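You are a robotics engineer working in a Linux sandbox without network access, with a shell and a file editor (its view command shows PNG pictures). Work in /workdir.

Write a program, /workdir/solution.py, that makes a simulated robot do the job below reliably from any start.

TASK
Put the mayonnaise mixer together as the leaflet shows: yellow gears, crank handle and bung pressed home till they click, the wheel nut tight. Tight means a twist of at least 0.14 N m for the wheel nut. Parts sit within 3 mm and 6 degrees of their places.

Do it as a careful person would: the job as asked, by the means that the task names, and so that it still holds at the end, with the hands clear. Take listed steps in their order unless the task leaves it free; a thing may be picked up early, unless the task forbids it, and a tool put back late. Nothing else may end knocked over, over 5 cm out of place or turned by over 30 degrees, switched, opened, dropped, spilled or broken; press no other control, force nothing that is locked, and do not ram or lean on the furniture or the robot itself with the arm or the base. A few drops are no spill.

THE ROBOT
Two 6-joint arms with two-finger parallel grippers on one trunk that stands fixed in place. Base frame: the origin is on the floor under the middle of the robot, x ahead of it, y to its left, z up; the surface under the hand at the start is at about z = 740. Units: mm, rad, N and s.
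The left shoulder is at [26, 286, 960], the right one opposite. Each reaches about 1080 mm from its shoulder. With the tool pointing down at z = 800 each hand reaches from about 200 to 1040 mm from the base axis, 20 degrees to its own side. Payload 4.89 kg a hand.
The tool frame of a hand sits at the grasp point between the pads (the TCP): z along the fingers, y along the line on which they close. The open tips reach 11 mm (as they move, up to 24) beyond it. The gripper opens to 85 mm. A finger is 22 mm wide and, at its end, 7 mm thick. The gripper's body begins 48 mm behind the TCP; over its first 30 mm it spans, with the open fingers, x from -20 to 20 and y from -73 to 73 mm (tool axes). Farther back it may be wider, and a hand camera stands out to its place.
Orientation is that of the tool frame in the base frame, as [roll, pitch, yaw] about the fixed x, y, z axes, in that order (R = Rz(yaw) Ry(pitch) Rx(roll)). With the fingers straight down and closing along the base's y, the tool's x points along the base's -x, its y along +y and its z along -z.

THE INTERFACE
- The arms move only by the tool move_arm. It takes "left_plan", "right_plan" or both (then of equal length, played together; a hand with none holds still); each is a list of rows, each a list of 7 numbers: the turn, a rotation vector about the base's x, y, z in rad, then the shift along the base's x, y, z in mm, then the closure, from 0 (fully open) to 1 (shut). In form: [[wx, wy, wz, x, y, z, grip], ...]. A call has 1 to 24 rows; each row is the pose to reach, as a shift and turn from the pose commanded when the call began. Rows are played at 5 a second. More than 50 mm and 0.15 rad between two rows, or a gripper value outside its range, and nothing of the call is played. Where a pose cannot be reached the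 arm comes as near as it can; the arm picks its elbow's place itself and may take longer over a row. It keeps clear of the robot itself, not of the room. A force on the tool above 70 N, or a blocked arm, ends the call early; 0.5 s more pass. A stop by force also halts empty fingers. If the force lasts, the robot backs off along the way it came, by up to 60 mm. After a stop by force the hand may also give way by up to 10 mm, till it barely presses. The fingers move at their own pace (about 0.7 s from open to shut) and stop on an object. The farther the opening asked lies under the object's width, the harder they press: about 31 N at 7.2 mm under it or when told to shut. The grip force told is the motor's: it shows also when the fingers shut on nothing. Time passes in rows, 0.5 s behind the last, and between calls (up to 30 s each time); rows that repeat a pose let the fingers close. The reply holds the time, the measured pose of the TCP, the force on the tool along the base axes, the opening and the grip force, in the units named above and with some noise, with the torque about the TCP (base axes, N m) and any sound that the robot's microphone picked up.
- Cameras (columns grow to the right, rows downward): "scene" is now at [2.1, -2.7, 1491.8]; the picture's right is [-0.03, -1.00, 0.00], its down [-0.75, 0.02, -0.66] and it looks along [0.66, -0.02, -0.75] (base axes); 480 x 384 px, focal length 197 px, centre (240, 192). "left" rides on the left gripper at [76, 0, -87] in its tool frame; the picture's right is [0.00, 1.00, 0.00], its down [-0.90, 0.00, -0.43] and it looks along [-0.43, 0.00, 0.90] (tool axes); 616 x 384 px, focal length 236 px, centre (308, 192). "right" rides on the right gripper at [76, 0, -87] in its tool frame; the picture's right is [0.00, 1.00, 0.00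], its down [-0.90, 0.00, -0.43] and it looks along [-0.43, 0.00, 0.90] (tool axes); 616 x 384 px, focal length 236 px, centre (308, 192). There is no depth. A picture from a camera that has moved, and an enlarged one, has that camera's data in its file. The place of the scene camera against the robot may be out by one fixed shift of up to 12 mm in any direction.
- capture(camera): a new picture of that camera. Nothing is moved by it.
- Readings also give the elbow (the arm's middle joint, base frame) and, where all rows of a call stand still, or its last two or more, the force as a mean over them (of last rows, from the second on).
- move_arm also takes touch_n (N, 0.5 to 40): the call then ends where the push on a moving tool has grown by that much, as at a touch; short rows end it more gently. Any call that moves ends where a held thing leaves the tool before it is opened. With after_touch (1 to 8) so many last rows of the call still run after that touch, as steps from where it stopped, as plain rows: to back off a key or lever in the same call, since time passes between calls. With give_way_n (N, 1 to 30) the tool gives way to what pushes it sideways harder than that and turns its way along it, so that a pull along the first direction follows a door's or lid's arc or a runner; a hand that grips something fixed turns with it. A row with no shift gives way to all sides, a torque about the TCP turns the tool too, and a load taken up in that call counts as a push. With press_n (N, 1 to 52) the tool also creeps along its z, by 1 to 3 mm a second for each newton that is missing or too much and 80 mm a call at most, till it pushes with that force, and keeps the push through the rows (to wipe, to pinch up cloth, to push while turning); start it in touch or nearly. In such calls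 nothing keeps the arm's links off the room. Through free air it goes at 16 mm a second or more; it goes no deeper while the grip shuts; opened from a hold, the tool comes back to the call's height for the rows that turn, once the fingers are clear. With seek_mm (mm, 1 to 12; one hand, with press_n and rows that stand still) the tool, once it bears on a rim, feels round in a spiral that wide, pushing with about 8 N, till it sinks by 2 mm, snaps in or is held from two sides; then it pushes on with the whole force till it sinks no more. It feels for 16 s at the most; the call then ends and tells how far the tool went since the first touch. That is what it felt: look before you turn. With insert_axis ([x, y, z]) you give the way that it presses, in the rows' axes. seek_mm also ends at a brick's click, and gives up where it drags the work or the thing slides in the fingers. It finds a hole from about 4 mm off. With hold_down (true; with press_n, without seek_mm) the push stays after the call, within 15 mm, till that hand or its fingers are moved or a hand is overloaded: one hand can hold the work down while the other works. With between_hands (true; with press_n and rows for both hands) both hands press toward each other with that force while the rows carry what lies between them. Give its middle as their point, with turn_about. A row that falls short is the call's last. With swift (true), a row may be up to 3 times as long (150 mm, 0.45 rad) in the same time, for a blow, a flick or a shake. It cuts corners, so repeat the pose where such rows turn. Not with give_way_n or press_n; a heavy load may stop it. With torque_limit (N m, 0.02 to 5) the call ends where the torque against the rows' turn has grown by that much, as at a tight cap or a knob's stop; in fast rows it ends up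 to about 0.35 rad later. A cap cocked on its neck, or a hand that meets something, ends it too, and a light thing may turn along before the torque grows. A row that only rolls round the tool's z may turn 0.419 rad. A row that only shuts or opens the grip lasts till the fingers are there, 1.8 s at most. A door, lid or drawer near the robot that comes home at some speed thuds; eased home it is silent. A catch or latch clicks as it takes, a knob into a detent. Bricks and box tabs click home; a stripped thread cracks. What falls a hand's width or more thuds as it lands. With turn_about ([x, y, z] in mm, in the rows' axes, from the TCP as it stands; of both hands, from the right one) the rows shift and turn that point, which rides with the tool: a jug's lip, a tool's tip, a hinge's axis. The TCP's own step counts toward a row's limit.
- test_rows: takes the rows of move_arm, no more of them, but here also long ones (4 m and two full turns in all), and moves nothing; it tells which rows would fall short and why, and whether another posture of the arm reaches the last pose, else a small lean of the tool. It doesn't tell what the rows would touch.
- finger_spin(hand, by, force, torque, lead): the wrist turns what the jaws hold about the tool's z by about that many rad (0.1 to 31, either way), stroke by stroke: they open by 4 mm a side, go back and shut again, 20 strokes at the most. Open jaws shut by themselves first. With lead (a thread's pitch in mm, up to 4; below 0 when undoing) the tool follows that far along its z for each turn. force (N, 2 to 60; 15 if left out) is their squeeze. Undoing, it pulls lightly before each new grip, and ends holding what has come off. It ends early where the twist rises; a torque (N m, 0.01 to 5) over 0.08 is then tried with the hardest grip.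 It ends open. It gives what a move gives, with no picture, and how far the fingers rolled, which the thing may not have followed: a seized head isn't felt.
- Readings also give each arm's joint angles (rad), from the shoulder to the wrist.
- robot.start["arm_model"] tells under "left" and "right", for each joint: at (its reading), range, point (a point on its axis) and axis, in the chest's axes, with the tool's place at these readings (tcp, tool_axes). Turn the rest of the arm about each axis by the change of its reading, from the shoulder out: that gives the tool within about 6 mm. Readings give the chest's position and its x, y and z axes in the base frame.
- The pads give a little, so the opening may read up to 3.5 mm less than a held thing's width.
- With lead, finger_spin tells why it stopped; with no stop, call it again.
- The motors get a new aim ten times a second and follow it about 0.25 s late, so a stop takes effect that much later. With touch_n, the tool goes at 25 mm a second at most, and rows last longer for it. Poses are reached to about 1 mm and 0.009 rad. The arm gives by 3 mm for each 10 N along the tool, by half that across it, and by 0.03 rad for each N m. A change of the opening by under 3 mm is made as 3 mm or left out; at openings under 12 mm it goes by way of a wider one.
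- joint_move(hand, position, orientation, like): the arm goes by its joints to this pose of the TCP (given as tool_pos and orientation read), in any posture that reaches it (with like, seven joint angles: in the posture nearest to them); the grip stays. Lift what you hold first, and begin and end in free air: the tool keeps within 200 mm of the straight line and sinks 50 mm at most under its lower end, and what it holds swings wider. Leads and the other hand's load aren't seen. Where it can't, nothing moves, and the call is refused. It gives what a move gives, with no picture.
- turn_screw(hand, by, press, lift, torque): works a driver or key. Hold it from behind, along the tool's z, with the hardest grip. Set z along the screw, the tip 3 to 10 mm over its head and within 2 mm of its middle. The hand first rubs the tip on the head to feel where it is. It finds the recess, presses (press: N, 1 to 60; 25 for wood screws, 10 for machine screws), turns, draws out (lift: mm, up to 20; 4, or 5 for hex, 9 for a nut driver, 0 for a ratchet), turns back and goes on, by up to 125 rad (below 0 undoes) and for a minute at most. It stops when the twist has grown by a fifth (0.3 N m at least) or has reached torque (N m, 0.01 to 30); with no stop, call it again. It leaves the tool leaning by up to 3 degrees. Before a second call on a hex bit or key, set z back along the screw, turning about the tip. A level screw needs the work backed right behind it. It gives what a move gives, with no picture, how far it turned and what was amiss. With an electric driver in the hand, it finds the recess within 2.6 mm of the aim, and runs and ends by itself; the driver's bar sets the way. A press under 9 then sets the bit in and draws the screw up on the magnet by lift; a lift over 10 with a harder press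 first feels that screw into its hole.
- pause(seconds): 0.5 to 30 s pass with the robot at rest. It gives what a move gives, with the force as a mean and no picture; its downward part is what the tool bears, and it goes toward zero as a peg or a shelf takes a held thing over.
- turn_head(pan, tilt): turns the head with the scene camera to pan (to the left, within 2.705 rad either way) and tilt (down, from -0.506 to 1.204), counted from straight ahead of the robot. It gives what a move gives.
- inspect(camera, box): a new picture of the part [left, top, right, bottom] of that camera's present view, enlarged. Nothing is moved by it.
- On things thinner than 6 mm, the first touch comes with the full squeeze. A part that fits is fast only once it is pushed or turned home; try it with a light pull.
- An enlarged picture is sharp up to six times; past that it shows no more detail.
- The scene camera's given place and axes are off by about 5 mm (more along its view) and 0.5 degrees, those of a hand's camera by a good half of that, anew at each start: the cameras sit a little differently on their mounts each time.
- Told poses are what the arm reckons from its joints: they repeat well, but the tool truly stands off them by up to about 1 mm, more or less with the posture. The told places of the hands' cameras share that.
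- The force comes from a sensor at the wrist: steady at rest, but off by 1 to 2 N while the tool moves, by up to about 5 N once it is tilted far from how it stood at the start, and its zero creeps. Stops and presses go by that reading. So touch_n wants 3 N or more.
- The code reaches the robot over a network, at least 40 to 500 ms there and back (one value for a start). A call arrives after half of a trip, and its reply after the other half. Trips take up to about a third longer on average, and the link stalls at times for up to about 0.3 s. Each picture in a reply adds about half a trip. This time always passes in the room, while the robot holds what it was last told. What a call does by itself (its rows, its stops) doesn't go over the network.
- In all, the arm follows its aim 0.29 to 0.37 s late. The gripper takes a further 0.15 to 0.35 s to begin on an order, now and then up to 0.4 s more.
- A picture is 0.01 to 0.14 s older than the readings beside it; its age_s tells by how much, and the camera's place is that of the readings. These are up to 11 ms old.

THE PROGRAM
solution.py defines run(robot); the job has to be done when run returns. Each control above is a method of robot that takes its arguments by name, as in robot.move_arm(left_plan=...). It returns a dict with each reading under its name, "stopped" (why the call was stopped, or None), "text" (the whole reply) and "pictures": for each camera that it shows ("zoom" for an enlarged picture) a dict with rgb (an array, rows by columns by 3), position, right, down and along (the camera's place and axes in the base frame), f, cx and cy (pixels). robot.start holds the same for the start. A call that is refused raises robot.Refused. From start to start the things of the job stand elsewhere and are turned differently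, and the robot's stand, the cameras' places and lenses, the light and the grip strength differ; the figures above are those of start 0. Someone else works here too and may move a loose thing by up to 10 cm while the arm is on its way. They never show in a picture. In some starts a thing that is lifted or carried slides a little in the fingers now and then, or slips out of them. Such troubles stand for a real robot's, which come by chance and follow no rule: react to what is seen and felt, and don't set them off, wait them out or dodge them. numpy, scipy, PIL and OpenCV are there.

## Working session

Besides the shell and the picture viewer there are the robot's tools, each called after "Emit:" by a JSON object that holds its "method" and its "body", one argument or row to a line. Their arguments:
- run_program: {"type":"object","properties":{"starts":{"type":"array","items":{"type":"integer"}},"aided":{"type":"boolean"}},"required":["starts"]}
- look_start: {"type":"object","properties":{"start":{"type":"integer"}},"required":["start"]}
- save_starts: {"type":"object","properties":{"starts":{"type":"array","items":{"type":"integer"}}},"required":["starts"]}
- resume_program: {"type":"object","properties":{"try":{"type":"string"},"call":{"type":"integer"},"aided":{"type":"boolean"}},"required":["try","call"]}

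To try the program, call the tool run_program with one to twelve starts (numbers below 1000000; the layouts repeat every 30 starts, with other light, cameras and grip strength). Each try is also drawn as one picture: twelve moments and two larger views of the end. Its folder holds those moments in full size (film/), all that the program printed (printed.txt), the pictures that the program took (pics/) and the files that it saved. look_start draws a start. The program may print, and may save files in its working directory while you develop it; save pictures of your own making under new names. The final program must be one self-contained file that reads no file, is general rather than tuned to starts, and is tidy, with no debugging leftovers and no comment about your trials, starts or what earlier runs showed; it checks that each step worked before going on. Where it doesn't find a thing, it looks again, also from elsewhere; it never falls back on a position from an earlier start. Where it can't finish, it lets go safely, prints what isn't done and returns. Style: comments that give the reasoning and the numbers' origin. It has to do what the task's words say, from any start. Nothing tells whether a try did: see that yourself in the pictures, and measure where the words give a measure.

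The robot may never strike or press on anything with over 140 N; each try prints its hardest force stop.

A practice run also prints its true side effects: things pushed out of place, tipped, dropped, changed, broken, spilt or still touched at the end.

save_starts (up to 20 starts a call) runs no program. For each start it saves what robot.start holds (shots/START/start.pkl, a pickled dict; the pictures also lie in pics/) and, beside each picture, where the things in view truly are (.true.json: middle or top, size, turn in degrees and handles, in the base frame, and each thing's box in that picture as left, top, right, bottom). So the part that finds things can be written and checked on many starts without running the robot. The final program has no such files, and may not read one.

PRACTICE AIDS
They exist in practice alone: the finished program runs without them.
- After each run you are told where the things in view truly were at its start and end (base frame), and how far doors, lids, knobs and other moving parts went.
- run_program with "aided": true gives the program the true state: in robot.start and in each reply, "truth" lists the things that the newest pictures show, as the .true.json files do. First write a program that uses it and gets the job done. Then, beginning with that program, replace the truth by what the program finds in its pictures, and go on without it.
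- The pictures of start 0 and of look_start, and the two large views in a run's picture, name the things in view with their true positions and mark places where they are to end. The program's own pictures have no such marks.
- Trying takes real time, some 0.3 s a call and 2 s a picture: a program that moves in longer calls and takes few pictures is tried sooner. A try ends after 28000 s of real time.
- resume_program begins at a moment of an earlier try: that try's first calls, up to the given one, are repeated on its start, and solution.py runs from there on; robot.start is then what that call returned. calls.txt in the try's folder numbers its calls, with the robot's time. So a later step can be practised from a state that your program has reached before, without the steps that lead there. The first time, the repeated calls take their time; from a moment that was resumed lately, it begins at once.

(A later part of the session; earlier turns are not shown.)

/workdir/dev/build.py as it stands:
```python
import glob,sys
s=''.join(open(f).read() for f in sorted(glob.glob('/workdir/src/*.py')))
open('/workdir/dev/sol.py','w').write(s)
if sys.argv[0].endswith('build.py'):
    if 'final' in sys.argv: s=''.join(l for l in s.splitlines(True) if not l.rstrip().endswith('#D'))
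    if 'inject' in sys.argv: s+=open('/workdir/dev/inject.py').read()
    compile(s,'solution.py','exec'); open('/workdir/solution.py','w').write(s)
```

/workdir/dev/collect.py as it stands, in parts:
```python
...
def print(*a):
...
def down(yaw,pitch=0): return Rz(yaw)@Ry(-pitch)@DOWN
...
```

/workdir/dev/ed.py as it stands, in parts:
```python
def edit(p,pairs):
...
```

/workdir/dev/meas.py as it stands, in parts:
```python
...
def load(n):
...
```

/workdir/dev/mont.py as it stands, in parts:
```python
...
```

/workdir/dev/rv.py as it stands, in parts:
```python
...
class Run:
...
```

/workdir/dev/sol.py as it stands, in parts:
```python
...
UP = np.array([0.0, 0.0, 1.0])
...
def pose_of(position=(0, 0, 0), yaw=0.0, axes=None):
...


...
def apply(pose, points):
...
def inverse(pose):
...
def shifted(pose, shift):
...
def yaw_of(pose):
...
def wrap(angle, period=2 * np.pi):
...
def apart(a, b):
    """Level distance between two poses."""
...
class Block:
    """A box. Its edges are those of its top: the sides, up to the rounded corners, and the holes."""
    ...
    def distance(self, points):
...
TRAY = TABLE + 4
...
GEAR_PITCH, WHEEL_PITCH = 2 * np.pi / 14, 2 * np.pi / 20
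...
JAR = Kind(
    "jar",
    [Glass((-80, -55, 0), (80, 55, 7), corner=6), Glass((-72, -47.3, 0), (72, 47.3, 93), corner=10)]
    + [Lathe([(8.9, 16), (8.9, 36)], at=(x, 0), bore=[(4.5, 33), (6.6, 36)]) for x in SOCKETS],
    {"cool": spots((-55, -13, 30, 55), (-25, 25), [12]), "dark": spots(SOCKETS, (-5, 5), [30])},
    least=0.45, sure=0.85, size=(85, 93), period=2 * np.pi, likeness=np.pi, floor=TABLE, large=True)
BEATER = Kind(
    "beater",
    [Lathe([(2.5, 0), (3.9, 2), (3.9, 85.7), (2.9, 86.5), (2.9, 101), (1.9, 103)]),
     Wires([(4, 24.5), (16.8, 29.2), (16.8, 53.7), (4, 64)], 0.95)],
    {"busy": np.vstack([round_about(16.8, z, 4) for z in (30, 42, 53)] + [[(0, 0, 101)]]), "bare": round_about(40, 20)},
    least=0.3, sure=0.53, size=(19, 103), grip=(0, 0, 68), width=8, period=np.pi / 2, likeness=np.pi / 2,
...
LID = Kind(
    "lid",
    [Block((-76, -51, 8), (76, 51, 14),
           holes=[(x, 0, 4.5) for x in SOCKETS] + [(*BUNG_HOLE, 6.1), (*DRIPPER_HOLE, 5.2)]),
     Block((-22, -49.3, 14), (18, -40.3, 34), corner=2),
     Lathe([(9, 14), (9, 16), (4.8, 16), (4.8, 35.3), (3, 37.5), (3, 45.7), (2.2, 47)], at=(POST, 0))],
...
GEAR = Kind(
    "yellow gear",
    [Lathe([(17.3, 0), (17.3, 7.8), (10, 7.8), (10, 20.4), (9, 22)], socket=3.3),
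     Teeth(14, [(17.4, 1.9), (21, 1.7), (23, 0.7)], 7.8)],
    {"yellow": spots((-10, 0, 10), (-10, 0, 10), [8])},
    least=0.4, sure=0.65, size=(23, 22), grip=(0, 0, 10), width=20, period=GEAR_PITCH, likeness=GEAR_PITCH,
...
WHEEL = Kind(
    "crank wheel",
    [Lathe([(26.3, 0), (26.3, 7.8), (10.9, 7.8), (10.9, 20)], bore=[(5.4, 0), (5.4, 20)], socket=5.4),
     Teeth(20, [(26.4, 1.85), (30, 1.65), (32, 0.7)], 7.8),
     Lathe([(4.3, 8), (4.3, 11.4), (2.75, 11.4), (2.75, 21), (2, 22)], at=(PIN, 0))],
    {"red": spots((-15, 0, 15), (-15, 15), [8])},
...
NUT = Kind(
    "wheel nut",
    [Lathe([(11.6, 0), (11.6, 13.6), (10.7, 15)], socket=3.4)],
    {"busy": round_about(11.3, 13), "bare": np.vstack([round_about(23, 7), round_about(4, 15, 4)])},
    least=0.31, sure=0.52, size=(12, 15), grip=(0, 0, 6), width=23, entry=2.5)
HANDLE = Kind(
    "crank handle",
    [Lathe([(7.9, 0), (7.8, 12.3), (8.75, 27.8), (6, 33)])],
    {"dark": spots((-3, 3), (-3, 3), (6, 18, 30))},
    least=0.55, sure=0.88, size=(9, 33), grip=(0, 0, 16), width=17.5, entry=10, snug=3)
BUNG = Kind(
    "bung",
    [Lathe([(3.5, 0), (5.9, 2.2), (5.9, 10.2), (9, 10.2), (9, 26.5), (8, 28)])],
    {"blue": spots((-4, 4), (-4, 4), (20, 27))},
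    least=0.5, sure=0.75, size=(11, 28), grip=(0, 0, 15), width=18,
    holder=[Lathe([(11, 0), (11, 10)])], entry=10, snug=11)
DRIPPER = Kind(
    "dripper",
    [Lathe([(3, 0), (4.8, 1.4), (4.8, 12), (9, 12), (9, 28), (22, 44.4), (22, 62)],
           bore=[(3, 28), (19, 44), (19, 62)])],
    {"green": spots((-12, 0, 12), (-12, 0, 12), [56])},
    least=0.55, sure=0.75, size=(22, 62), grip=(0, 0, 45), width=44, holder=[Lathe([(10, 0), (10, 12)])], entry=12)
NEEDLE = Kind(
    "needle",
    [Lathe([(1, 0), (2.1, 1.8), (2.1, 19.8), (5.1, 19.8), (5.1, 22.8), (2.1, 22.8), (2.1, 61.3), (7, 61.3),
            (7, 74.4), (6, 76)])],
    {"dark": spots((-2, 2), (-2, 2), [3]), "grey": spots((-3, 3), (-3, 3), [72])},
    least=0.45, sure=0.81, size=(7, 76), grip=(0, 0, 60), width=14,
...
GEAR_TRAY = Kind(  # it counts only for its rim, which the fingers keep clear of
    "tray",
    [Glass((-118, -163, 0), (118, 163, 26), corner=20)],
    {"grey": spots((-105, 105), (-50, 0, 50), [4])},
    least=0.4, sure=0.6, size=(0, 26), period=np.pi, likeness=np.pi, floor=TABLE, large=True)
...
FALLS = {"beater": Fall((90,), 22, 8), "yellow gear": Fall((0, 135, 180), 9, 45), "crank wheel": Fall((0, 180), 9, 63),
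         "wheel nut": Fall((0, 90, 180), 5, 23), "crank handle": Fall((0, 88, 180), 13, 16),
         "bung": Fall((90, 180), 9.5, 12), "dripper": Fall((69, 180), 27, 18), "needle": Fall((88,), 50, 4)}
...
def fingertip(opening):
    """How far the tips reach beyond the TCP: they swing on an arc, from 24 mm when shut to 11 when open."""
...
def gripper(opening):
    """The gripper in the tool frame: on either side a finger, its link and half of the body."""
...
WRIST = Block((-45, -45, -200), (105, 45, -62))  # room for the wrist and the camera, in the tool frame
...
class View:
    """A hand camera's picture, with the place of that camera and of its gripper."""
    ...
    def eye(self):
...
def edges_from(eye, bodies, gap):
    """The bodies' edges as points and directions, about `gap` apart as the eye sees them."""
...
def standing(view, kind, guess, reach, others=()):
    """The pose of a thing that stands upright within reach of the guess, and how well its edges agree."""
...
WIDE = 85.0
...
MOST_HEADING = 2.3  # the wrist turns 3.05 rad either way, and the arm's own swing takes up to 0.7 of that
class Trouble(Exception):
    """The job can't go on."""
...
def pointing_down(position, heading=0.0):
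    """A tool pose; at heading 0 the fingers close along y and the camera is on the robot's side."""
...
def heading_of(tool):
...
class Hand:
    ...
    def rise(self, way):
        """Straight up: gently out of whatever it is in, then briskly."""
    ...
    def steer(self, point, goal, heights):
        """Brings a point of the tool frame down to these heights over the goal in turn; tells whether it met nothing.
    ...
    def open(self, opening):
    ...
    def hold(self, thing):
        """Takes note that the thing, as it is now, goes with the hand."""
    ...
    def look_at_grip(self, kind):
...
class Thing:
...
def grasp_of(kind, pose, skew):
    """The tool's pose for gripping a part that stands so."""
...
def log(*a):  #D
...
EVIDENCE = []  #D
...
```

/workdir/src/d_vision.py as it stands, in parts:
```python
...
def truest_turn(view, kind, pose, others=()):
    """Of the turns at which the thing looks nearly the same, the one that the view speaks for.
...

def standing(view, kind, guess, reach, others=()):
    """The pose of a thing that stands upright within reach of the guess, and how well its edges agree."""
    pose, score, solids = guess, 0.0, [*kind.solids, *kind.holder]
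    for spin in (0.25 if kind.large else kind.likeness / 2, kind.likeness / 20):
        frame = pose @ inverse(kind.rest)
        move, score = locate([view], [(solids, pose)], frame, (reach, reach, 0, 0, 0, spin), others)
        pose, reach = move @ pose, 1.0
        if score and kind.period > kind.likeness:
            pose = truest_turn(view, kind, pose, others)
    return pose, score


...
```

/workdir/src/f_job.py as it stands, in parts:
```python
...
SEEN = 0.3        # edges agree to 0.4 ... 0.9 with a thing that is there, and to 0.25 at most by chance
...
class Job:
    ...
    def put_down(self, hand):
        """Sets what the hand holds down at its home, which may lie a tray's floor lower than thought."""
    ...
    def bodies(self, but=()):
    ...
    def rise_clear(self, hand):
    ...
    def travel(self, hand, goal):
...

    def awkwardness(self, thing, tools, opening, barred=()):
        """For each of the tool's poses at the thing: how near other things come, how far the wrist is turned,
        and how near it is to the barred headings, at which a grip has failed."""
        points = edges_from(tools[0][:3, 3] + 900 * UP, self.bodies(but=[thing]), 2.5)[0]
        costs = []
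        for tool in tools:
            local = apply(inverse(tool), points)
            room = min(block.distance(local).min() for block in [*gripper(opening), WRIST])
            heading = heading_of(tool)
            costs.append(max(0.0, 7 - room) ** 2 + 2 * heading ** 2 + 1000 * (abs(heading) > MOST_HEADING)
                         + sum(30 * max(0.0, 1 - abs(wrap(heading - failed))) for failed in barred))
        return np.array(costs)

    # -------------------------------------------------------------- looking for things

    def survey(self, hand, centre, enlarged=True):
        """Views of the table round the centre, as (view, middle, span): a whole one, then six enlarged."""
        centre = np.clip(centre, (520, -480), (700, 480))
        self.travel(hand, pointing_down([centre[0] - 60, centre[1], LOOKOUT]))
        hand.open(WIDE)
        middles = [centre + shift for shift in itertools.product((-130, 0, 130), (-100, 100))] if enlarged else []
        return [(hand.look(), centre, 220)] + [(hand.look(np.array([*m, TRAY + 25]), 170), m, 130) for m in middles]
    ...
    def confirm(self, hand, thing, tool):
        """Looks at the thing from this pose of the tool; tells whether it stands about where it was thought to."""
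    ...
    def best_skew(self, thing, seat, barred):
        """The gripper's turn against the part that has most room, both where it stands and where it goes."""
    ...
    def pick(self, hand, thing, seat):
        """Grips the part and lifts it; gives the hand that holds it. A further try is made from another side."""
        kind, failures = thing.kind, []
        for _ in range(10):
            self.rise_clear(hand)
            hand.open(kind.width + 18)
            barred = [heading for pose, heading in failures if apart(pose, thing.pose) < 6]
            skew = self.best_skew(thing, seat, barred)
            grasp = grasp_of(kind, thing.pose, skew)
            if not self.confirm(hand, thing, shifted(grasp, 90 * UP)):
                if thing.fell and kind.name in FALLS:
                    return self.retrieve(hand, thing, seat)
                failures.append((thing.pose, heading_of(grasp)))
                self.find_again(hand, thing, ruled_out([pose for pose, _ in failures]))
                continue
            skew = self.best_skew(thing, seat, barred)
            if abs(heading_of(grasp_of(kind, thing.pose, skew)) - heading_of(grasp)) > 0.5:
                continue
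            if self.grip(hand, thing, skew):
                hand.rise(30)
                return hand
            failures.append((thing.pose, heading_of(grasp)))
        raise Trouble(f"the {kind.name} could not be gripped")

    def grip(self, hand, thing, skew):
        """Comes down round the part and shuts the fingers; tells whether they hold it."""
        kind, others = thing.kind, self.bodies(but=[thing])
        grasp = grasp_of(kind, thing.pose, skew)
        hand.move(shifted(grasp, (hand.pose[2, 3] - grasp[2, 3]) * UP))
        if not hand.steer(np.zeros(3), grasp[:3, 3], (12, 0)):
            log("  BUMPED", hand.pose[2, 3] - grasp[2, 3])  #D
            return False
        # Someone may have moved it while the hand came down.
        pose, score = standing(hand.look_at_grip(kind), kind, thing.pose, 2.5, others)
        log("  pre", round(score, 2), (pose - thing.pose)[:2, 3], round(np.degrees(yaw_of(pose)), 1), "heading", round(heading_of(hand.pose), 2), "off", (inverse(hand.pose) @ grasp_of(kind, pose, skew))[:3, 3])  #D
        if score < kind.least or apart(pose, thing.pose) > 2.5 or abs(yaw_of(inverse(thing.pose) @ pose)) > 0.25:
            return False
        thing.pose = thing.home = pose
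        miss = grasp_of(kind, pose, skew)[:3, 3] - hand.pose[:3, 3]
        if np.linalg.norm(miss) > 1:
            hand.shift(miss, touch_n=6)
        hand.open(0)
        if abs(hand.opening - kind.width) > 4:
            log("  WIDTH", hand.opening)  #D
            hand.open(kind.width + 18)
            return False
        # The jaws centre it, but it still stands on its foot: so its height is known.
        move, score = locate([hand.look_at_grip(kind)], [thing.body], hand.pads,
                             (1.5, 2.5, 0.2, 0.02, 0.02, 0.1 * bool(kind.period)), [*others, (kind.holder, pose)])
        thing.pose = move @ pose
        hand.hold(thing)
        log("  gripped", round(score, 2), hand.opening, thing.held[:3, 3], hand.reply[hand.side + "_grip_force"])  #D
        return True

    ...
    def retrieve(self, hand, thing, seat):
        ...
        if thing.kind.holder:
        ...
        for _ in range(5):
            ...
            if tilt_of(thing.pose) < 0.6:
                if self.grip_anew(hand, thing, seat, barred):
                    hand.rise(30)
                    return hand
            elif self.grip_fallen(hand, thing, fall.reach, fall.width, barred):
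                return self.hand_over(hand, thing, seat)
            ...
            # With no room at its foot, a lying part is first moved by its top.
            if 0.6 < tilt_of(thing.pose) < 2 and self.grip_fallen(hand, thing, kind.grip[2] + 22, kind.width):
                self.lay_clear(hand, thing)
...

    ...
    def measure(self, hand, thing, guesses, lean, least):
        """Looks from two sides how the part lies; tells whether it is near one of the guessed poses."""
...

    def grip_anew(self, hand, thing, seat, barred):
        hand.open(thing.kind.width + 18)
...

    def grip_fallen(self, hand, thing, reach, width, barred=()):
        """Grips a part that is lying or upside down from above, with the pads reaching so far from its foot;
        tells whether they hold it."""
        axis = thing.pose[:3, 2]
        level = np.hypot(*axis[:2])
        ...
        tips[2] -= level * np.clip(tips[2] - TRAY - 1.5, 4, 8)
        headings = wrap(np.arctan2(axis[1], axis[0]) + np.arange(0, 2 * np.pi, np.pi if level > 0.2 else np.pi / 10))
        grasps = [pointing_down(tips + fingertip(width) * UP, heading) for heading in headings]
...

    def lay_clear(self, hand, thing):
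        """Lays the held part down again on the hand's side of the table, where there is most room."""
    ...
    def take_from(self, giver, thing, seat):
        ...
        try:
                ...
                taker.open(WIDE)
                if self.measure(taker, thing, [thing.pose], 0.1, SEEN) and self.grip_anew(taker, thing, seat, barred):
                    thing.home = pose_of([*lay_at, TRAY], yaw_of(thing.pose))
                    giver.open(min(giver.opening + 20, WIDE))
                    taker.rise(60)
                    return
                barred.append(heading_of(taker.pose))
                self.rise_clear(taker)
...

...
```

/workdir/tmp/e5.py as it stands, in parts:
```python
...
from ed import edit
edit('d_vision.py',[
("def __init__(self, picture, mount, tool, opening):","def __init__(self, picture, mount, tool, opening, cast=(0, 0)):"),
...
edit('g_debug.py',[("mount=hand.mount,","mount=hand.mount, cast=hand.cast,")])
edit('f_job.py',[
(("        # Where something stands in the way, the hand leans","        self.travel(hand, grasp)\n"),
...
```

```bash
cd /workdir && cat dev/vt.py | head -30; cat > dev/replay15.py <<'E'
import sys; sys.path.insert(0,'/workdir/dev')
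from rv import *
import json
r=Run('runs/030_start15')
m=r.meta[58]
lens=inverse(m['tool'])@View(dict(m['pic'],rgb=np.zeros((384,616,3))),m['mount'],m['tool'],m['opening']).told
def view(k,opening):
    j=json.load(open(f'runs/029_start15/pics/{k}_zoom.json')); j['rgb']=np.array(Image.open(f'runs/029_start15/pics/{k}_zoom.png').convert('RGB'))
    told=View(j,np.eye(4),np.eye(4),opening).told
    return View(j,m['mount'],told@inverse(lens),opening,m['cast'])
pose=[t[1] for t in m['things'] if t[0]=='crank wheel'][0]
print(pose[:3,3],np.degrees(yaw_of(pose)),m['opening'])
for k in (224,235):
    v=view(k,m['opening']); p,s=standing(v,WHEEL,pose,10); print(k,s,p[:3,3],np.degrees(yaw_of(p)),EVIDENCE[0].round(2))
v=view(229,m['opening'])
for dy in (0,WHEEL_PITCH,-WHEEL_PITCH):
    q,s=standing(v,WHEEL,p@pose_of(yaw=dy),2.5); print(229,s,q[:3,3],np.degrees(yaw_of(q)),EVIDENCE[0].round(2))
E
python dev/replay15.py
```

```text
import sys,os; sys.path.insert(0,'/workdir/dev')
exec(open('/workdir/dev/build.py').read())
from sol import *
import sol, data, pickle, glob, time
from mont import mont
np.set_printoptions(precision=2,suppress=True,linewidth=160)
K={'mixer jar':JAR,'mixer beater':BEATER,'mixer lid':LID,'small gear':GEAR,'crank wheel':WHEEL,'wheel nut':NUT,'crank handle':HANDLE,'lid bung':BUNG,'oil dripper':DRIPPER,'dripper needle':NEEDLE}
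def tool(m): return pose_of(m['pose'][0],axes=m['pose'][1])
def view(m,mount=np.eye(4)): return View(data.pic(m),mount,tool(m),m['width'])
def tpose(t): return pose_of([*t['centre'][:2],t['foot_top_z'][0]],np.radians(t['yaw']))
def truths(m,name): return [t for t in m['truth'] if t['name']==name]
def nearest(m,name): return min(truths(m,name),key=lambda t:np.linalg.norm(np.array(t['centre'][:2])-m['pose'][0][:2]))
def overlay(v,bodies,others=(),z=2,crop=None):
    a=v.rgb*min(3,235/np.percentile(v.rgb,99))
    im=cv2.resize(a.clip(0,255).astype('uint8'),None,fx=z,fy=z,interpolation=cv2.INTER_CUBIC)
    P,T=v.edges_of(bodies,others); allp=(v.project(P)+.5)*z-.5
    for p in allp: cv2.circle(im,(int(p[0]*16),int(p[1]*16)),14,(255,0,255),-1,cv2.LINE_AA,4)
    if crop and len(allp):
        c=(np.min(allp,0)+np.max(allp,0))/2; x=int(np.clip(c[0]-crop[0]/2,0,im.shape[1]-crop[0])); y=int(np.clip(c[1]-crop[1]/2,0,im.shape[0]-crop[1]))
        im=im[y:y+crop[1],x:x+crop[0]]
    return np.ascontiguousarray(im)
[ 707.19 -175.2   744.  ] -86.95264081654139 40.1
224 0.7155574674707038 [ 707.27 -175.4   744.  ] -86.9413862094646 [0.61 0.48 0.48 0.5  0.48 0.49 0.49 0.5  0.51 0.47 0.48 0.5  0.48 0.51 0.47 0.47 0.49 0.48 0.51 0.47]
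235 0.7180405671763915 [ 707.16 -175.25  744.  ] -86.95754846267373 [0.62 0.48 0.49 0.49 0.48 0.49 0.5  0.47 0.5  0.48 0.48 0.49 0.49 0.52 0.46 0.47 0.51 0.45 0.5  0.48]
229 0.6419123751497853 [ 707.12 -175.27  744.  ] 146.99892632922374 [0.51 0.44 0.39 0.35 0.33 0.35 0.33 0.43 0.31 0.39 0.45 0.43 0.37 0.35 0.37 0.36 0.31 0.3  0.33 0.4 ]
229 0.6440295008890881 [ 707.12 -175.27  744.  ] 146.98085342395564 [0.52 0.44 0.39 0.35 0.33 0.35 0.33 0.44 0.31 0.39 0.45 0.43 0.37 0.35 0.37 0.36 0.3  0.3  0.33 0.4 ]
229 0.6461293517502591 [ 707.12 -175.27  744.  ] 146.98399023950296 [0.51 0.44 0.39 0.35 0.33 0.35 0.33 0.44 0.31 0.39 0.45 0.43 0.37 0.35 0.37 0.36 0.3  0.3  0.33 0.4 ]
```

```bash
cd /workdir && cat > dev/hem.py <<'E'
import sys; sys.path.insert(0,'/workdir/dev')
from rv import *
r=Run('runs/030_start15'); th=r.meta[57]['things']
KK={k.name:k for k in (JAR,BEATER,LID,GEAR,WHEEL,NUT,HANDLE,BUNG,DRIPPER,NEEDLE,GEAR_TRAY)}
things=[Thing(KK[n],p,s) for n,p,s in th]
tray=[t for t in things if t.kind is GEAR_TRAY][0]
def grip2(opening):
    g=gripper(opening); tip=fingertip(opening)
    return g[:4]+[Block((-20,-75,-120),(20,75,tip-36))]
def room(pts,tool,opening,g): 
    l=apply(inverse(tool),pts); return min(b.distance(l).min() for b in [*g(opening),WRIST])
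rng=np.random.default_rng(0)
for kind,gone in ((WHEEL,()),(NUT,(WHEEL,)),(HANDLE,(WHEEL,NUT))):
    w=[t for t in things if t.kind is kind][0]; rest=[t for t in things if t is not w and t.kind not in gone]
    res=[]
    while len(res)<150:
        a=rng.uniform(0,6.28); d=rng.uniform(50,100); p=pose_of(w.pose[:3,3]+[d*np.cos(a),d*np.sin(a),0],yaw_of(w.pose)+rng.uniform(-.35,.35))
        l=apply(inverse(tray.pose),p[:3,3])
        if abs(l[0])>118-kind.size[0]-6 or abs(l[1])>163-kind.size[0]-6: continue
        if any(apart(p,t.pose)<kind.size[0]+t.kind.size[0]+6 for t in rest if t is not tray and not t.seated): continue
        pts=edges_from(p[:3,3]+900*UP,[t.body for t in rest],2.5)[0]; pts=pts[np.linalg.norm(pts[:,:2]-p[:2,3],axis=1)<170]
        sk=np.arange(-36,36)*np.pi/36; out=[]
        for g in (gripper,grip2):
            us=[grasp_of(kind,p,s) for s in sk[np.abs(wrap(sk,np.pi))<=kind.skew+1e-6]]
            out.append(max(room(pts,t,kind.width+18,g) for t in us if abs(heading_of(t))<MOST_HEADING))
            if kind is WHEEL:
                rim=[pointing_down(p[:3,3]+(2+fingertip(63))*UP,h) for h in sk if abs(h)<MOST_HEADING]
                out.append(max(room(pts,t,77,g) for t in rim))
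        res.append(out)
    res=np.array(res); print(kind.name,'share with room<2:',(res<2).mean(axis=0), 'both', ((res[:,0]<2)&(res[:,1]<2)).mean(), ((res[:,-2]<2)&(res[:,-1]<2)).mean())
E
python dev/hem.py
```

```text
crank wheel share with room<2: [0.29 0.01 0.29 0.01] both 0.006666666666666667 0.006666666666666667
wheel nut share with room<2: [0.03 0.05] both 0.03333333333333333 0.03333333333333333
crank handle share with room<2: [0. 0.] both 0.0 0.0
```

```bash
cd /workdir && cat dev/inject.py; cat src/g_debug.py; cat dev/ed.py
```

```text
# ---------------------------------------------------------------- drops in the true order (practice only)
PLANS = [("first gear", "wheel nut", "needle"), ("second gear", "wheel nut", "dripper"), ("first beater", "crank wheel", "dripper")]
STATE = {"done": set()}
_set_in = Job.set_in
def set_in(job, hand, thing, seat):
    if "rng" not in STATE:
        seed = int(abs(job.left.robot.start["left_tool_pos"][0] * 1000)); STATE["rng"] = np.random.default_rng(seed)
        STATE["plan"] = PLANS[int(STATE["rng"].integers(3))]; log("PLAN", STATE["plan"])
    rng, step = STATE["rng"], job.steps[0]
    if step in STATE["plan"] and step not in STATE["done"]:
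        STATE["done"].add(step)
        centre = np.array([660, 310 if hand is job.left else -320])
        way = unit(np.array([*(centre - thing.home[:2, 3]), 0.0]))
        flat = thing.kind in (GEAR, WHEEL, NUT)
        hand.shift((110 if flat else 60) * UP)
        a = rng.uniform(0, 2 * np.pi)
        twist = rng.uniform(0.3, 0.9) * np.array([np.cos(a), np.sin(a), 0])
        if flat: twist = hand.pose[:3, 1] * 0 + (1.15 if thing.kind is NUT else 1.6) * np.array([0, -1.0, 0])
        hand.shift(15 * way + 10 * UP, twist)
        log("  INJECT drop", step, thing.pose[:3, 3])
        at = thing.pose
        hand.open(WIDE); hand.play([np.zeros(6)] * 4)
        hand.move(pointing_down(hand.pose[:3, 3] + 60 * UP, 0))
        thing.pose = at
        raise Slipped("injected")
    _set_in(job, hand, thing, seat)
Job.set_in = set_in
import pickle  #D
np.set_printoptions(precision=2, suppress=True, linewidth=200, legacy="1.25")  #D
VIEWS = []  #D
def log(*a):  #D
    with open("log.txt", "a") as f: print(*a, file=f)  #D
def keep_view(view, picture, hand):  #D
    VIEWS.append(dict(pic={k: v for k, v in picture.items() if k != "rgb"}, tool=hand.pose, opening=hand.opening, mount=hand.mount, cast=hand.cast, load=hand.load and (hand.load.kind.name, hand.load.held), things=[(t.kind.name, t.pose, t.seated) for t in JOB[0].things]))  #D
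    log("    #%d" % (len(VIEWS) - 1))  #D
def save_views():  #D
    pickle.dump(VIEWS, open("views.pkl", "wb"))  #D
EVIDENCE = []  #D
JOB = []  #D
def edit(p,pairs):
    p='/workdir/src/'+p; s=open(p).read()
    for a,b in pairs:
        if isinstance(a,tuple):
            i=s.index(a[0]); j=s.index(a[1],i); s=s[:i]+b+s[j:]
        else:
            assert s.count(a)==1,(s.count(a),a); s=s.replace(a,b)
    open(p,'w').write(s)
```

```bash
cd /workdir && python - <<'E'
import sys; sys.path.insert(0,'dev')
from ed import edit
edit('d_vision.py',[
('def standing(view, kind, guess, reach, others=()):','def standing(view, kind, guess, reach, others=(), turn_known=False):'),
('        if score and kind.period > kind.likeness:\n            pose = truest_turn(view, kind, pose, others)\n    return pose, score','        if score and kind.period > kind.likeness and not turn_known:\n            pose = truest_turn(view, kind, pose, others)\n    return pose, score')])
edit('f_job.py',[
(('    def awkwardness(self','    # -------------------------------------------------------------- looking for things'),
'''    def room(self, thing, tools, opening):
        """For each of the tool's poses at the thing, how near other things come to the hand."""
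        points = edges_from(tools[0][:3, 3] + 900 * UP, self.bodies(but=[thing]), 2.5)[0]
        return np.array([min(block.distance(local).min() for block in [*gripper(opening), WRIST])
                         for local in (apply(inverse(tool), points) for tool in tools)])

    def awkwardness(self, thing, tools, opening, barred=()):
        """For each of the tool's poses at the thing: how far it is short of 7 mm of room, how far the wrist is
        turned, and how near it is to the barred headings, at which a grip has failed."""
        headings = np.array([heading_of(tool) for tool in tools])
        return (np.maximum(0, 7 - self.room(thing, tools, opening)) ** 2
                + 2 * headings ** 2 + 1000 * (np.abs(headings) > MOST_HEADING)
                + sum(30 * np.maximum(0, 1 - np.abs(wrap(headings - failed))) for failed in barred))

'''),
('''            if self.grip(hand, thing, skew):
                hand.rise(30)
                return hand
            failures.append((thing.pose, heading_of(grasp)))
        raise Trouble(f"the {kind.name} could not be gripped")
''','''            stood = thing.pose
            if self.lift(hand, thing, skew, barred):
                return hand
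            failures.append((stood, heading_of(hand.pose)))
        raise Trouble(f"the {kind.name} could not be gripped")

    def lift(self, hand, thing, skew, barred):
        """Grips a standing part and lifts it; tells whether it did.

        The wheel's pin leaves the fingers only one way to its hub. Where that way is blocked or has
        failed twice, the wheel is taken by its rim instead, and set down in the open for the next try.
        """
        kind = thing.kind
        grasp = grasp_of(kind, thing.pose, skew)
        log("  room", self.room(thing, [grasp], kind.width + 18))  #D
        if kind is WHEEL and (len(barred) > 1 or self.room(thing, [grasp], kind.width + 18)[0] < 2):
            if self.grip_foot(hand, thing, 2, FALLS[kind.name].width, barred):
                self.lay_clear(hand, thing)
        elif self.grip(hand, thing, skew):
            hand.rise(30)
        return hand.load is thing
'''),
('''        # Someone may have moved it while the hand came down.
        pose, score = standing(hand.look_at_grip(kind), kind, thing.pose, 2.5, others)''',
'''        # Someone may have moved it while the hand came down. Its turn showed better from higher up.
        pose, score = standing(hand.look_at_grip(kind), kind, thing.pose, 2.5, others, turn_known=True)'''),
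('''                if self.grip_anew(hand, thing, seat, barred):
                    hand.rise(30)
                    return hand
            elif self.grip_fallen(hand''','''                hand.open(kind.width + 18)
                if self.lift(hand, thing, self.best_skew(thing, seat, barred), barred):
                    return hand
            elif self.grip_foot(hand'''),
('and self.grip_fallen(hand, thing, kind.grip[2] + 22','and self.grip_foot(hand, thing, kind.grip[2] + 22'),
(('    def grip_anew(self','        axis = thing.pose[:3, 2]'),
'''    def grip_foot(self, hand, thing, reach, width, barred=()):
        """Grips a part from above, however it lies, with the pads reaching so far from its foot,
        and lifts it; tells whether they hold it."""
'''),
('np.pi if level > 0.2 else np.pi / 10))','np.pi if level > 0.2 else np.pi / 18))'),
('''                if self.measure(taker, thing, [thing.pose], 0.1, SEEN) and self.grip_anew(taker, thing, seat, barred):
                    thing.home = pose_of([*lay_at, TRAY], yaw_of(thing.pose))
                    giver.open(min(giver.opening + 20, WIDE))
                    taker.rise(60)
                    return
''','''                if self.measure(taker, thing, [thing.pose], 0.1, SEEN):
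                    taker.open(thing.kind.width + 18)
                    if self.grip(taker, thing, self.best_skew(thing, seat, barred)):
                        thing.home = pose_of([*lay_at, TRAY], yaw_of(thing.pose))
                        giver.open(min(giver.opening + 20, WIDE))
                        taker.rise(60)
                        return
'''),
])
E
cp dev/inject.py dev/inject_drops2.py
cat > dev/inject.py <<'E'


# ---------------------------------------------------------------- a part is put among others (practice only)
STATE = {"done": set()}
_pick = Job.pick
def pick(job, hand, thing, seat):
    if "rng" not in STATE:
        STATE["rng"] = np.random.default_rng(int(abs(job.left.robot.start["left_tool_pos"][0] * 1000)))
    rng, kind = STATE["rng"], thing.kind
    if kind in (WHEEL, NUT) and kind.name not in STATE["done"]:
        STATE["done"].add(kind.name)
        old = thing.pose
        tray = [t for t in job.things if t.kind is GEAR_TRAY][0]
        job.rise_clear(hand); hand.open(WIDE)
        job.confirm(hand, thing, shifted(grasp_of(kind, thing.pose, np.pi / 2 + (np.pi if abs(heading_of(grasp_of(kind, thing.pose, np.pi / 2))) > 2 else 0)), 90 * UP))
        old = thing.pose
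        width = FALLS[kind.name].width
        for n in range(3000):
            a, d = rng.uniform(0, 6.28), rng.uniform(50, 100)
            p = pose_of(old[:3, 3] + [d * np.cos(a), d * np.sin(a), 0], yaw_of(old) + rng.uniform(-.3, .3))
            l = apply(inverse(tray.pose), p[:3, 3])
            if abs(l[0]) > 118 - kind.size[0] - 8 or abs(l[1]) > 163 - kind.size[0] - 8: continue
            if any(apart(p, t.pose) < kind.size[0] + t.kind.size[0] + 9 for t in job.things if t not in (tray, thing) and not t.seated): continue
            sk = np.arange(-18, 18) * np.pi / 18
            if kind is WHEEL:
                us = [grasp_of(kind, p, s) for s in (-.35, 0, .35, np.pi - .35, np.pi, np.pi + .35)]
                if job.room(thing, [t for t in us if abs(heading_of(t)) < MOST_HEADING], 40).max() > (1 if n < 1500 else 4): continue
            elif min(apart(p, t.pose) - t.kind.size[0] for t in job.things if t.kind in (DRIPPER, NEEDLE)) > 30 + n / 100: continue
            hs = sk[np.abs(sk) < 1.9]
            ro = job.room(thing, [pointing_down(p[:3, 3] + (2 + fingertip(width)) * UP, h) for h in hs], width + 12)
            if ro.max() < 2.5: continue
            h = hs[ro.argmax()]
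            break
        log("  INJECT move", kind.name, old[:2, 3], p[:2, 3], n, ro.max(), h)
        g = pointing_down(old[:3, 3] + (2 + fingertip(width)) * UP, h - (yaw_of(p) - yaw_of(old)))
        job.travel(hand, g); hand.open(width + 14); hand.steer(np.zeros(3), g[:3, 3], (30, 0)); hand.open(0)
        log("   opening", hand.opening)
        hand.hold(thing); hand.rise(30); thing.home = p
        job.put_down(hand); job.rise_clear(hand)
        thing.pose = old
    return _pick(job, hand, thing, seat)
Job.pick = pick
E
grep -n "grip_fallen\|grip_anew" src/*.py; python dev/build.py final && python dev/lint.py; python dev/build.py inject
```

```text
unused def run
unused arg edges eye
unused arg edges gap
undefined set()
```

Emit:
{"method": "run_program", "body": {
  "starts": [15,16,17,18,21,24],
  "aided": true
}}

```text
start 15: the program ran to its end; ended at 969 s after 476 calls; force stops 0; side effects: none; picture: runs/031_start15/film.png
truly, at the start (base frame, mm): mixer jar middle [704.0, 3.0, 786.0], turned -27.0 degrees; mixer beater middle [607.0, 484.0, 795.0], turned -100.0 degrees; mixer beater middle [589.0, 386.0, 795.0], turned -100.0 degrees; mixer lid middle [754.0, 397.0, 768.0], turned -100.0 degrees; crank wheel middle [707.0, -176.0, 755.0], turned -87.0 degrees; oil dripper middle [816.0, -161.0, 775.0], turned -87.0 degrees; dripper needle middle [820.0, -231.0, 784.0], turned -87.0 degrees; small gear middle [602.0, -181.0, 755.0], turned -87.0 degrees; small gear middle [607.0, -280.0, 755.0], turned -87.0 degrees; wheel nut middle [711.0, -256.0, 751.0], turned -87.0 degrees; crank handle middle [713.0, -316.0, 760.0], turned -87.0 degrees; lid bung middle [823.0, -301.0, 758.0], turned -87.0 degrees; whisk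 tray middle [695.0, 407.0, 751.0], turned -100.0 degrees; gear tray middle [715.0, -235.0, 753.0], turned -87.0 degrees; mixer leaflet middle [987.0, 53.0, 873.0], turned -90.0 degrees
truly, at the end (base frame, mm): mixer jar middle [704.0, 3.0, 786.0], turned -27.0 degrees; mixer beater middle [711.0, -1.0, 807.0], turned -117.0 degrees; mixer beater middle [674.0, 19.0, 807.0], turned -118.0 degrees; mixer lid middle [704.0, 3.0, 850.0], turned -27.0 degrees; crank wheel middle [757.0, -24.0, 853.0], turned -27.0 degrees; oil dripper middle [668.0, 53.0, 859.0], turned -59.0 degrees; dripper needle middle [667.0, 54.0, 874.0], turned -89.0 degrees; small gear middle [711.0, -1.0, 854.0], turned -117.0 degrees; small gear middle [674.0, 19.0, 854.0], turned -79.0 degrees; wheel nut middle [757.0, -24.0, 871.0], turned -83.0 degrees; crank handle middle [777.0, -34.0, 870.0], turned -97.0 degrees; lid bung middle [643.0, 4.0, 844.0], turned -28.0 degrees; whisk tray middle [695.0, 407.0, 751.0], turned -100.0 degrees

start 16: the program ran to its end; ended at 987 s after 470 calls; force stops 0; side effects: none; picture: runs/031_start16/film.png
truly, at the start (base frame, mm): mixer jar middle [616.0, -54.0, 786.0], turned -87.0 degrees; mixer beater middle [502.0, 336.0, 795.0], turned -95.0 degrees; mixer beater middle [493.0, 237.0, 795.0], turned -95.0 degrees; mixer lid middle [656.0, 261.0, 768.0], turned -95.0 degrees; crank wheel middle [601.0, -294.0, 755.0], turned -86.0 degrees; oil dripper middle [710.0, -277.0, 775.0], turned -86.0 degrees; dripper needle middle [715.0, -347.0, 784.0], turned -86.0 degrees; small gear middle [496.0, -301.0, 755.0], turned -86.0 degrees; small gear middle [503.0, -401.0, 755.0], turned -86.0 degrees; wheel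 nut middle [606.0, -374.0, 751.0], turned -86.0 degrees; crank handle middle [610.0, -434.0, 760.0], turned -86.0 degrees; lid bung middle [719.0, -417.0, 758.0], turned -86.0 degrees; gear tray middle [610.0, -354.0, 753.0], turned -86.0 degrees; whisk tray middle [596.0, 267.0, 751.0], turned -95.0 degrees
truly, at the end (base frame, mm): mixer jar middle [616.0, -54.0, 786.0], turned -87.0 degrees; mixer beater middle [614.0, -20.0, 807.0], turned -82.0 degrees; mixer beater middle [616.0, -62.0, 807.0], turned -178.0 degrees; mixer lid middle [615.0, -54.0, 850.0], turned -87.0 degrees; crank wheel middle [619.0, -112.0, 853.0], turned -85.0 degrees; oil dripper middle [640.0, 3.0, 859.0], turned -58.0 degrees; dripper needle middle [640.0, 3.0, 874.0], turned -78.0 degrees; small gear middle [614.0, -20.0, 854.0], turned -84.0 degrees; small gear middle [616.0, -62.0, 854.0], turned -154.0 degrees; wheel nut middle [618.0, -113.0, 871.0], turned -112.0 degrees; crank handle middle [621.0, -135.0, 870.0], turned -128.0 degrees; lid bung middle [584.0, 0.0, 844.0], turned -92.0 degrees; gear tray middle [610.0, -354.0, 753.0], turned -86.0 degrees; whisk tray middle [596.0, 267.0, 751.0], turned -95.0 degrees

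start 17: the program ran to its end; ended at 1080 s after 495 calls; force stops 0; side effects: none; picture: runs/031_start17/film.png
truly, at the start (base frame, mm): mixer jar middle [636.0, -61.0, 786.0], turned -151.0 degrees; mixer beater middle [511.0, 395.0, 795.0], turned -97.0 degrees; mixer beater middle [500.0, 296.0, 795.0], turned -97.0 degrees; mixer lid middle [663.0, 317.0, 768.0], turned -97.0 degrees; crank wheel middle [589.0, -256.0, 755.0], turned -85.0 degrees; oil dripper middle [698.0, -236.0, 775.0], turned -85.0 degrees; dripper needle middle [704.0, -306.0, 784.0], turned -85.0 degrees; small gear middle [485.0, -265.0, 755.0], turned -85.0 degrees; small gear middle [493.0, -364.0, 755.0], turned -85.0 degrees; wheel nut middle [596.0, -335.0, 751.0], turned -85.0 degrees; crank handle middle [601.0, -395.0, 760.0], turned -85.0 degrees; lid bung middle [710.0, -376.0, 758.0], turned -85.0 degrees; gear tray middle [599.0, -315.0, 753.0], turned -85.0 degrees; whisk tray middle [604.0, 324.0, 751.0], turned -97.0 degrees; mixer leaflet middle [890.0, 14.0, 873.0], turned -90.0 degrees
truly, at the end (base frame, mm): mixer jar middle [636.0, -61.0, 786.0], turned -151.0 degrees; mixer beater middle [666.0, -45.0, 807.0], turned -62.0 degrees; mixer beater middle [629.0, -65.0, 807.0], turned -63.0 degrees; mixer lid middle [637.0, -61.0, 850.0], turned -151.0 degrees; crank wheel middle [584.0, -89.0, 853.0], turned -152.0 degrees; oil dripper middle [698.0, -59.0, 859.0], turned -67.0 degrees; dripper needle middle [697.0, -58.0, 874.0], turned -81.0 degrees; small gear middle [666.0, -45.0, 854.0], turned -73.0 degrees; small gear middle [629.0, -65.0, 854.0], turned -61.0 degrees; wheel nut middle [585.0, -89.0, 871.0], turned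 -112.0 degrees; crank handle middle [564.0, -100.0, 870.0], turned -4.0 degrees; lid bung middle [671.0, -10.0, 844.0], turned 24.0 degrees; whisk tray middle [604.0, 324.0, 751.0], turned -97.0 degrees; gear tray middle [599.0, -315.0, 753.0], turned -85.0 degrees

start 18: the program ran to its end; ended at 1004 s after 488 calls; force stops 0; side effects: none; picture: runs/031_start18/film.png
truly, at the start (base frame, mm): mixer jar middle [593.0, 91.0, 786.0], turned 109.0 degrees; mixer beater middle [508.0, 461.0, 795.0], turned -102.0 degrees; mixer beater middle [487.0, 363.0, 795.0], turned -102.0 degrees; mixer lid middle [652.0, 369.0, 768.0], turned -102.0 degrees; crank wheel middle [598.0, -183.0, 755.0], turned -93.0 degrees; oil dripper middle [708.0, -179.0, 775.0], turned -93.0 degrees; dripper needle middle [705.0, -249.0, 784.0], turned -93.0 degrees; small gear middle [493.0, -178.0, 755.0], turned -93.0 degrees; small gear middle [488.0, -278.0, 755.0], turned -93.0 degrees; wheel nut middle [594.0, -263.0, 751.0], turned -93.0 degrees; crank handle middle [591.0, -323.0, 760.0], turned -93.0 degrees; lid bung middle [701.0, -319.0, 758.0], turned -93.0 degrees; gear tray middle [600.0, -243.0, 753.0], turned -93.0 degrees; whisk tray middle [593.0, 382.0, 751.0], turned -102.0 degrees; mixer leaflet middle [894.0, 94.0, 873.0], turned -90.0 degrees
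truly, at the end (base frame, mm): mixer jar middle [593.0, 91.0, 786.0], turned 109.0 degrees; mixer beater middle [604.0, 59.0, 807.0], turned -71.0 degrees; mixer beater middle [591.0, 98.0, 807.0], turned -160.0 degrees; mixer lid middle [592.0, 91.0, 850.0], turned 109.0 degrees; crank wheel middle [573.0, 146.0, 853.0], turned 109.0 degrees; oil dripper middle [584.0, 29.0, 859.0], turned -119.0 degrees; dripper needle middle [584.0, 29.0, 874.0], turned -94.0 degrees; small gear middle [590.0, 98.0, 854.0], turned -161.0 degrees; small gear middle [604.0, 59.0, 854.0], turned -97.0 degrees; wheel nut middle [573.0, 147.0, 871.0], turned -100.0 degrees; crank handle middle [566.0, 168.0, 870.0], turned 166.0 degrees; lid bung middle [637.0, 48.0, 844.0], turned -139.0 degrees; whisk tray middle [593.0, 382.0, 751.0], turned -102.0 degrees; gear tray middle [600.0, -243.0, 753.0], turned -93.0 degrees

start 21: the program ran to its end; ended at 1062 s after 506 calls; force stops 0; side effects: none; picture: runs/031_start21/film.png
truly, at the start (base frame, mm): mixer jar middle [698.0, -47.0, 786.0], turned -91.0 degrees; mixer beater middle [562.0, 415.0, 795.0], turned -78.0 degrees; mixer beater middle [583.0, 318.0, 795.0], turned -78.0 degrees; mixer lid middle [731.0, 389.0, 768.0], turned -78.0 degrees; crank wheel middle [594.0, -267.0, 755.0], turned -88.0 degrees; oil dripper middle [703.0, -254.0, 775.0], turned -88.0 degrees; dripper needle middle [705.0, -324.0, 784.0], turned -88.0 degrees; small gear middle [489.0, -270.0, 755.0], turned -88.0 degrees; small gear middle [491.0, -370.0, 755.0], turned -88.0 degrees; wheel nut middle [596.0, -347.0, 751.0], turned -88.0 degrees; crank handle middle [597.0, -407.0, 760.0], turned -88.0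 degrees; lid bung middle [707.0, -394.0, 758.0], turned -88.0 degrees; gear tray middle [600.0, -327.0, 753.0], turned -88.0 degrees; whisk tray middle [673.0, 377.0, 751.0], turned -78.0 degrees; mixer leaflet middle [900.0, -11.0, 873.0], turned -91.0 degrees
truly, at the end (base frame, mm): mixer jar middle [698.0, -47.0, 786.0], turned -91.0 degrees; mixer beater middle [699.0, -13.0, 807.0], turned -91.0 degrees; mixer beater middle [698.0, -55.0, 807.0], turned 1.0 degrees; mixer lid middle [698.0, -47.0, 850.0], turned -91.0 degrees; crank wheel middle [697.0, -106.0, 853.0], turned -90.0 degrees; oil dripper middle [726.0, 8.0, 859.0], turned -64.0 degrees; dripper needle middle [727.0, 7.0, 874.0], turned -89.0 degrees; small gear middle [699.0, -13.0, 854.0], turned -116.0 degrees; small gear middle [698.0, -55.0, 854.0], turned -1.0 degrees; wheel nut middle [697.0, -106.0, 871.0], turned -132.0 degrees; crank handle middle [697.0, -129.0, 870.0], turned -129.0 degrees; lid bung middle [671.0, 9.0, 844.0], turned -93.0 degrees; gear tray middle [600.0, -327.0, 753.0], turned -88.0 degrees; whisk tray middle [673.0, 377.0, 751.0], turned -78.0 degrees

start 24: the program ran to its end; ended at 928 s after 475 calls; force stops 0; side effects: none; picture: runs/031_start24/film.png
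truly, at the start (base frame, mm): mixer jar middle [557.0, 64.0, 786.0], turned 18.0 degrees; mixer beater middle [540.0, 469.0, 795.0], turned -78.0 degrees; mixer beater middle [561.0, 371.0, 795.0], turned -78.0 degrees; mixer lid middle [709.0, 443.0, 768.0], turned -78.0 degrees; crank wheel middle [589.0, -138.0, 755.0], turned -81.0 degrees; oil dripper middle [696.0, -111.0, 775.0], turned -81.0 degrees; dripper needle middle [707.0, -180.0, 784.0], turned -81.0 degrees; small gear middle [485.0, -155.0, 755.0], turned -81.0 degrees; small gear middle [501.0, -254.0, 755.0], turned -81.0 degrees; wheel nut middle [601.0, -217.0, 751.0], turned -81.0 degrees; crank handle middle [611.0, -277.0, 760.0], turned -81.0 degrees; lid bung middle [718.0, -249.0, 758.0], turned -81.0 degrees; gear tray middle [603.0, -197.0, 753.0], turned -81.0 degrees; whisk tray middle [650.0, 431.0, 751.0], turned -78.0 degrees; mixer leaflet middle [896.0, 47.0, 873.0], turned -90.0 degrees
truly, at the end (base frame, mm): mixer jar middle [557.0, 64.0, 786.0], turned 18.0 degrees; mixer beater middle [525.0, 53.0, 807.0], turned -72.0 degrees; mixer beater middle [565.0, 66.0, 807.0], turned -72.0 degrees; mixer lid middle [557.0, 64.0, 850.0], turned 18.0 degrees; crank wheel middle [612.0, 82.0, 853.0], turned 19.0 degrees; oil dripper middle [495.0, 73.0, 859.0], turned -70.0 degrees; dripper needle middle [495.0, 73.0, 874.0], turned -78.0 degrees; small gear middle [565.0, 66.0, 854.0], turned -72.0 degrees; small gear middle [525.0, 53.0, 854.0], turned -84.0 degrees; wheel nut middle [613.0, 82.0, 871.0], turned -108.0 degrees; crank handle middle [634.0, 89.0, 870.0], turned -38.0 degrees; lid bung middle [513.0, 20.0, 844.0], turned 13.0 degrees; whisk tray middle [650.0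, 431.0, 751.0], turned -78.0 degrees; gear tray middle [603.0, -197.0, 753.0], turned -81.0 degrees
```

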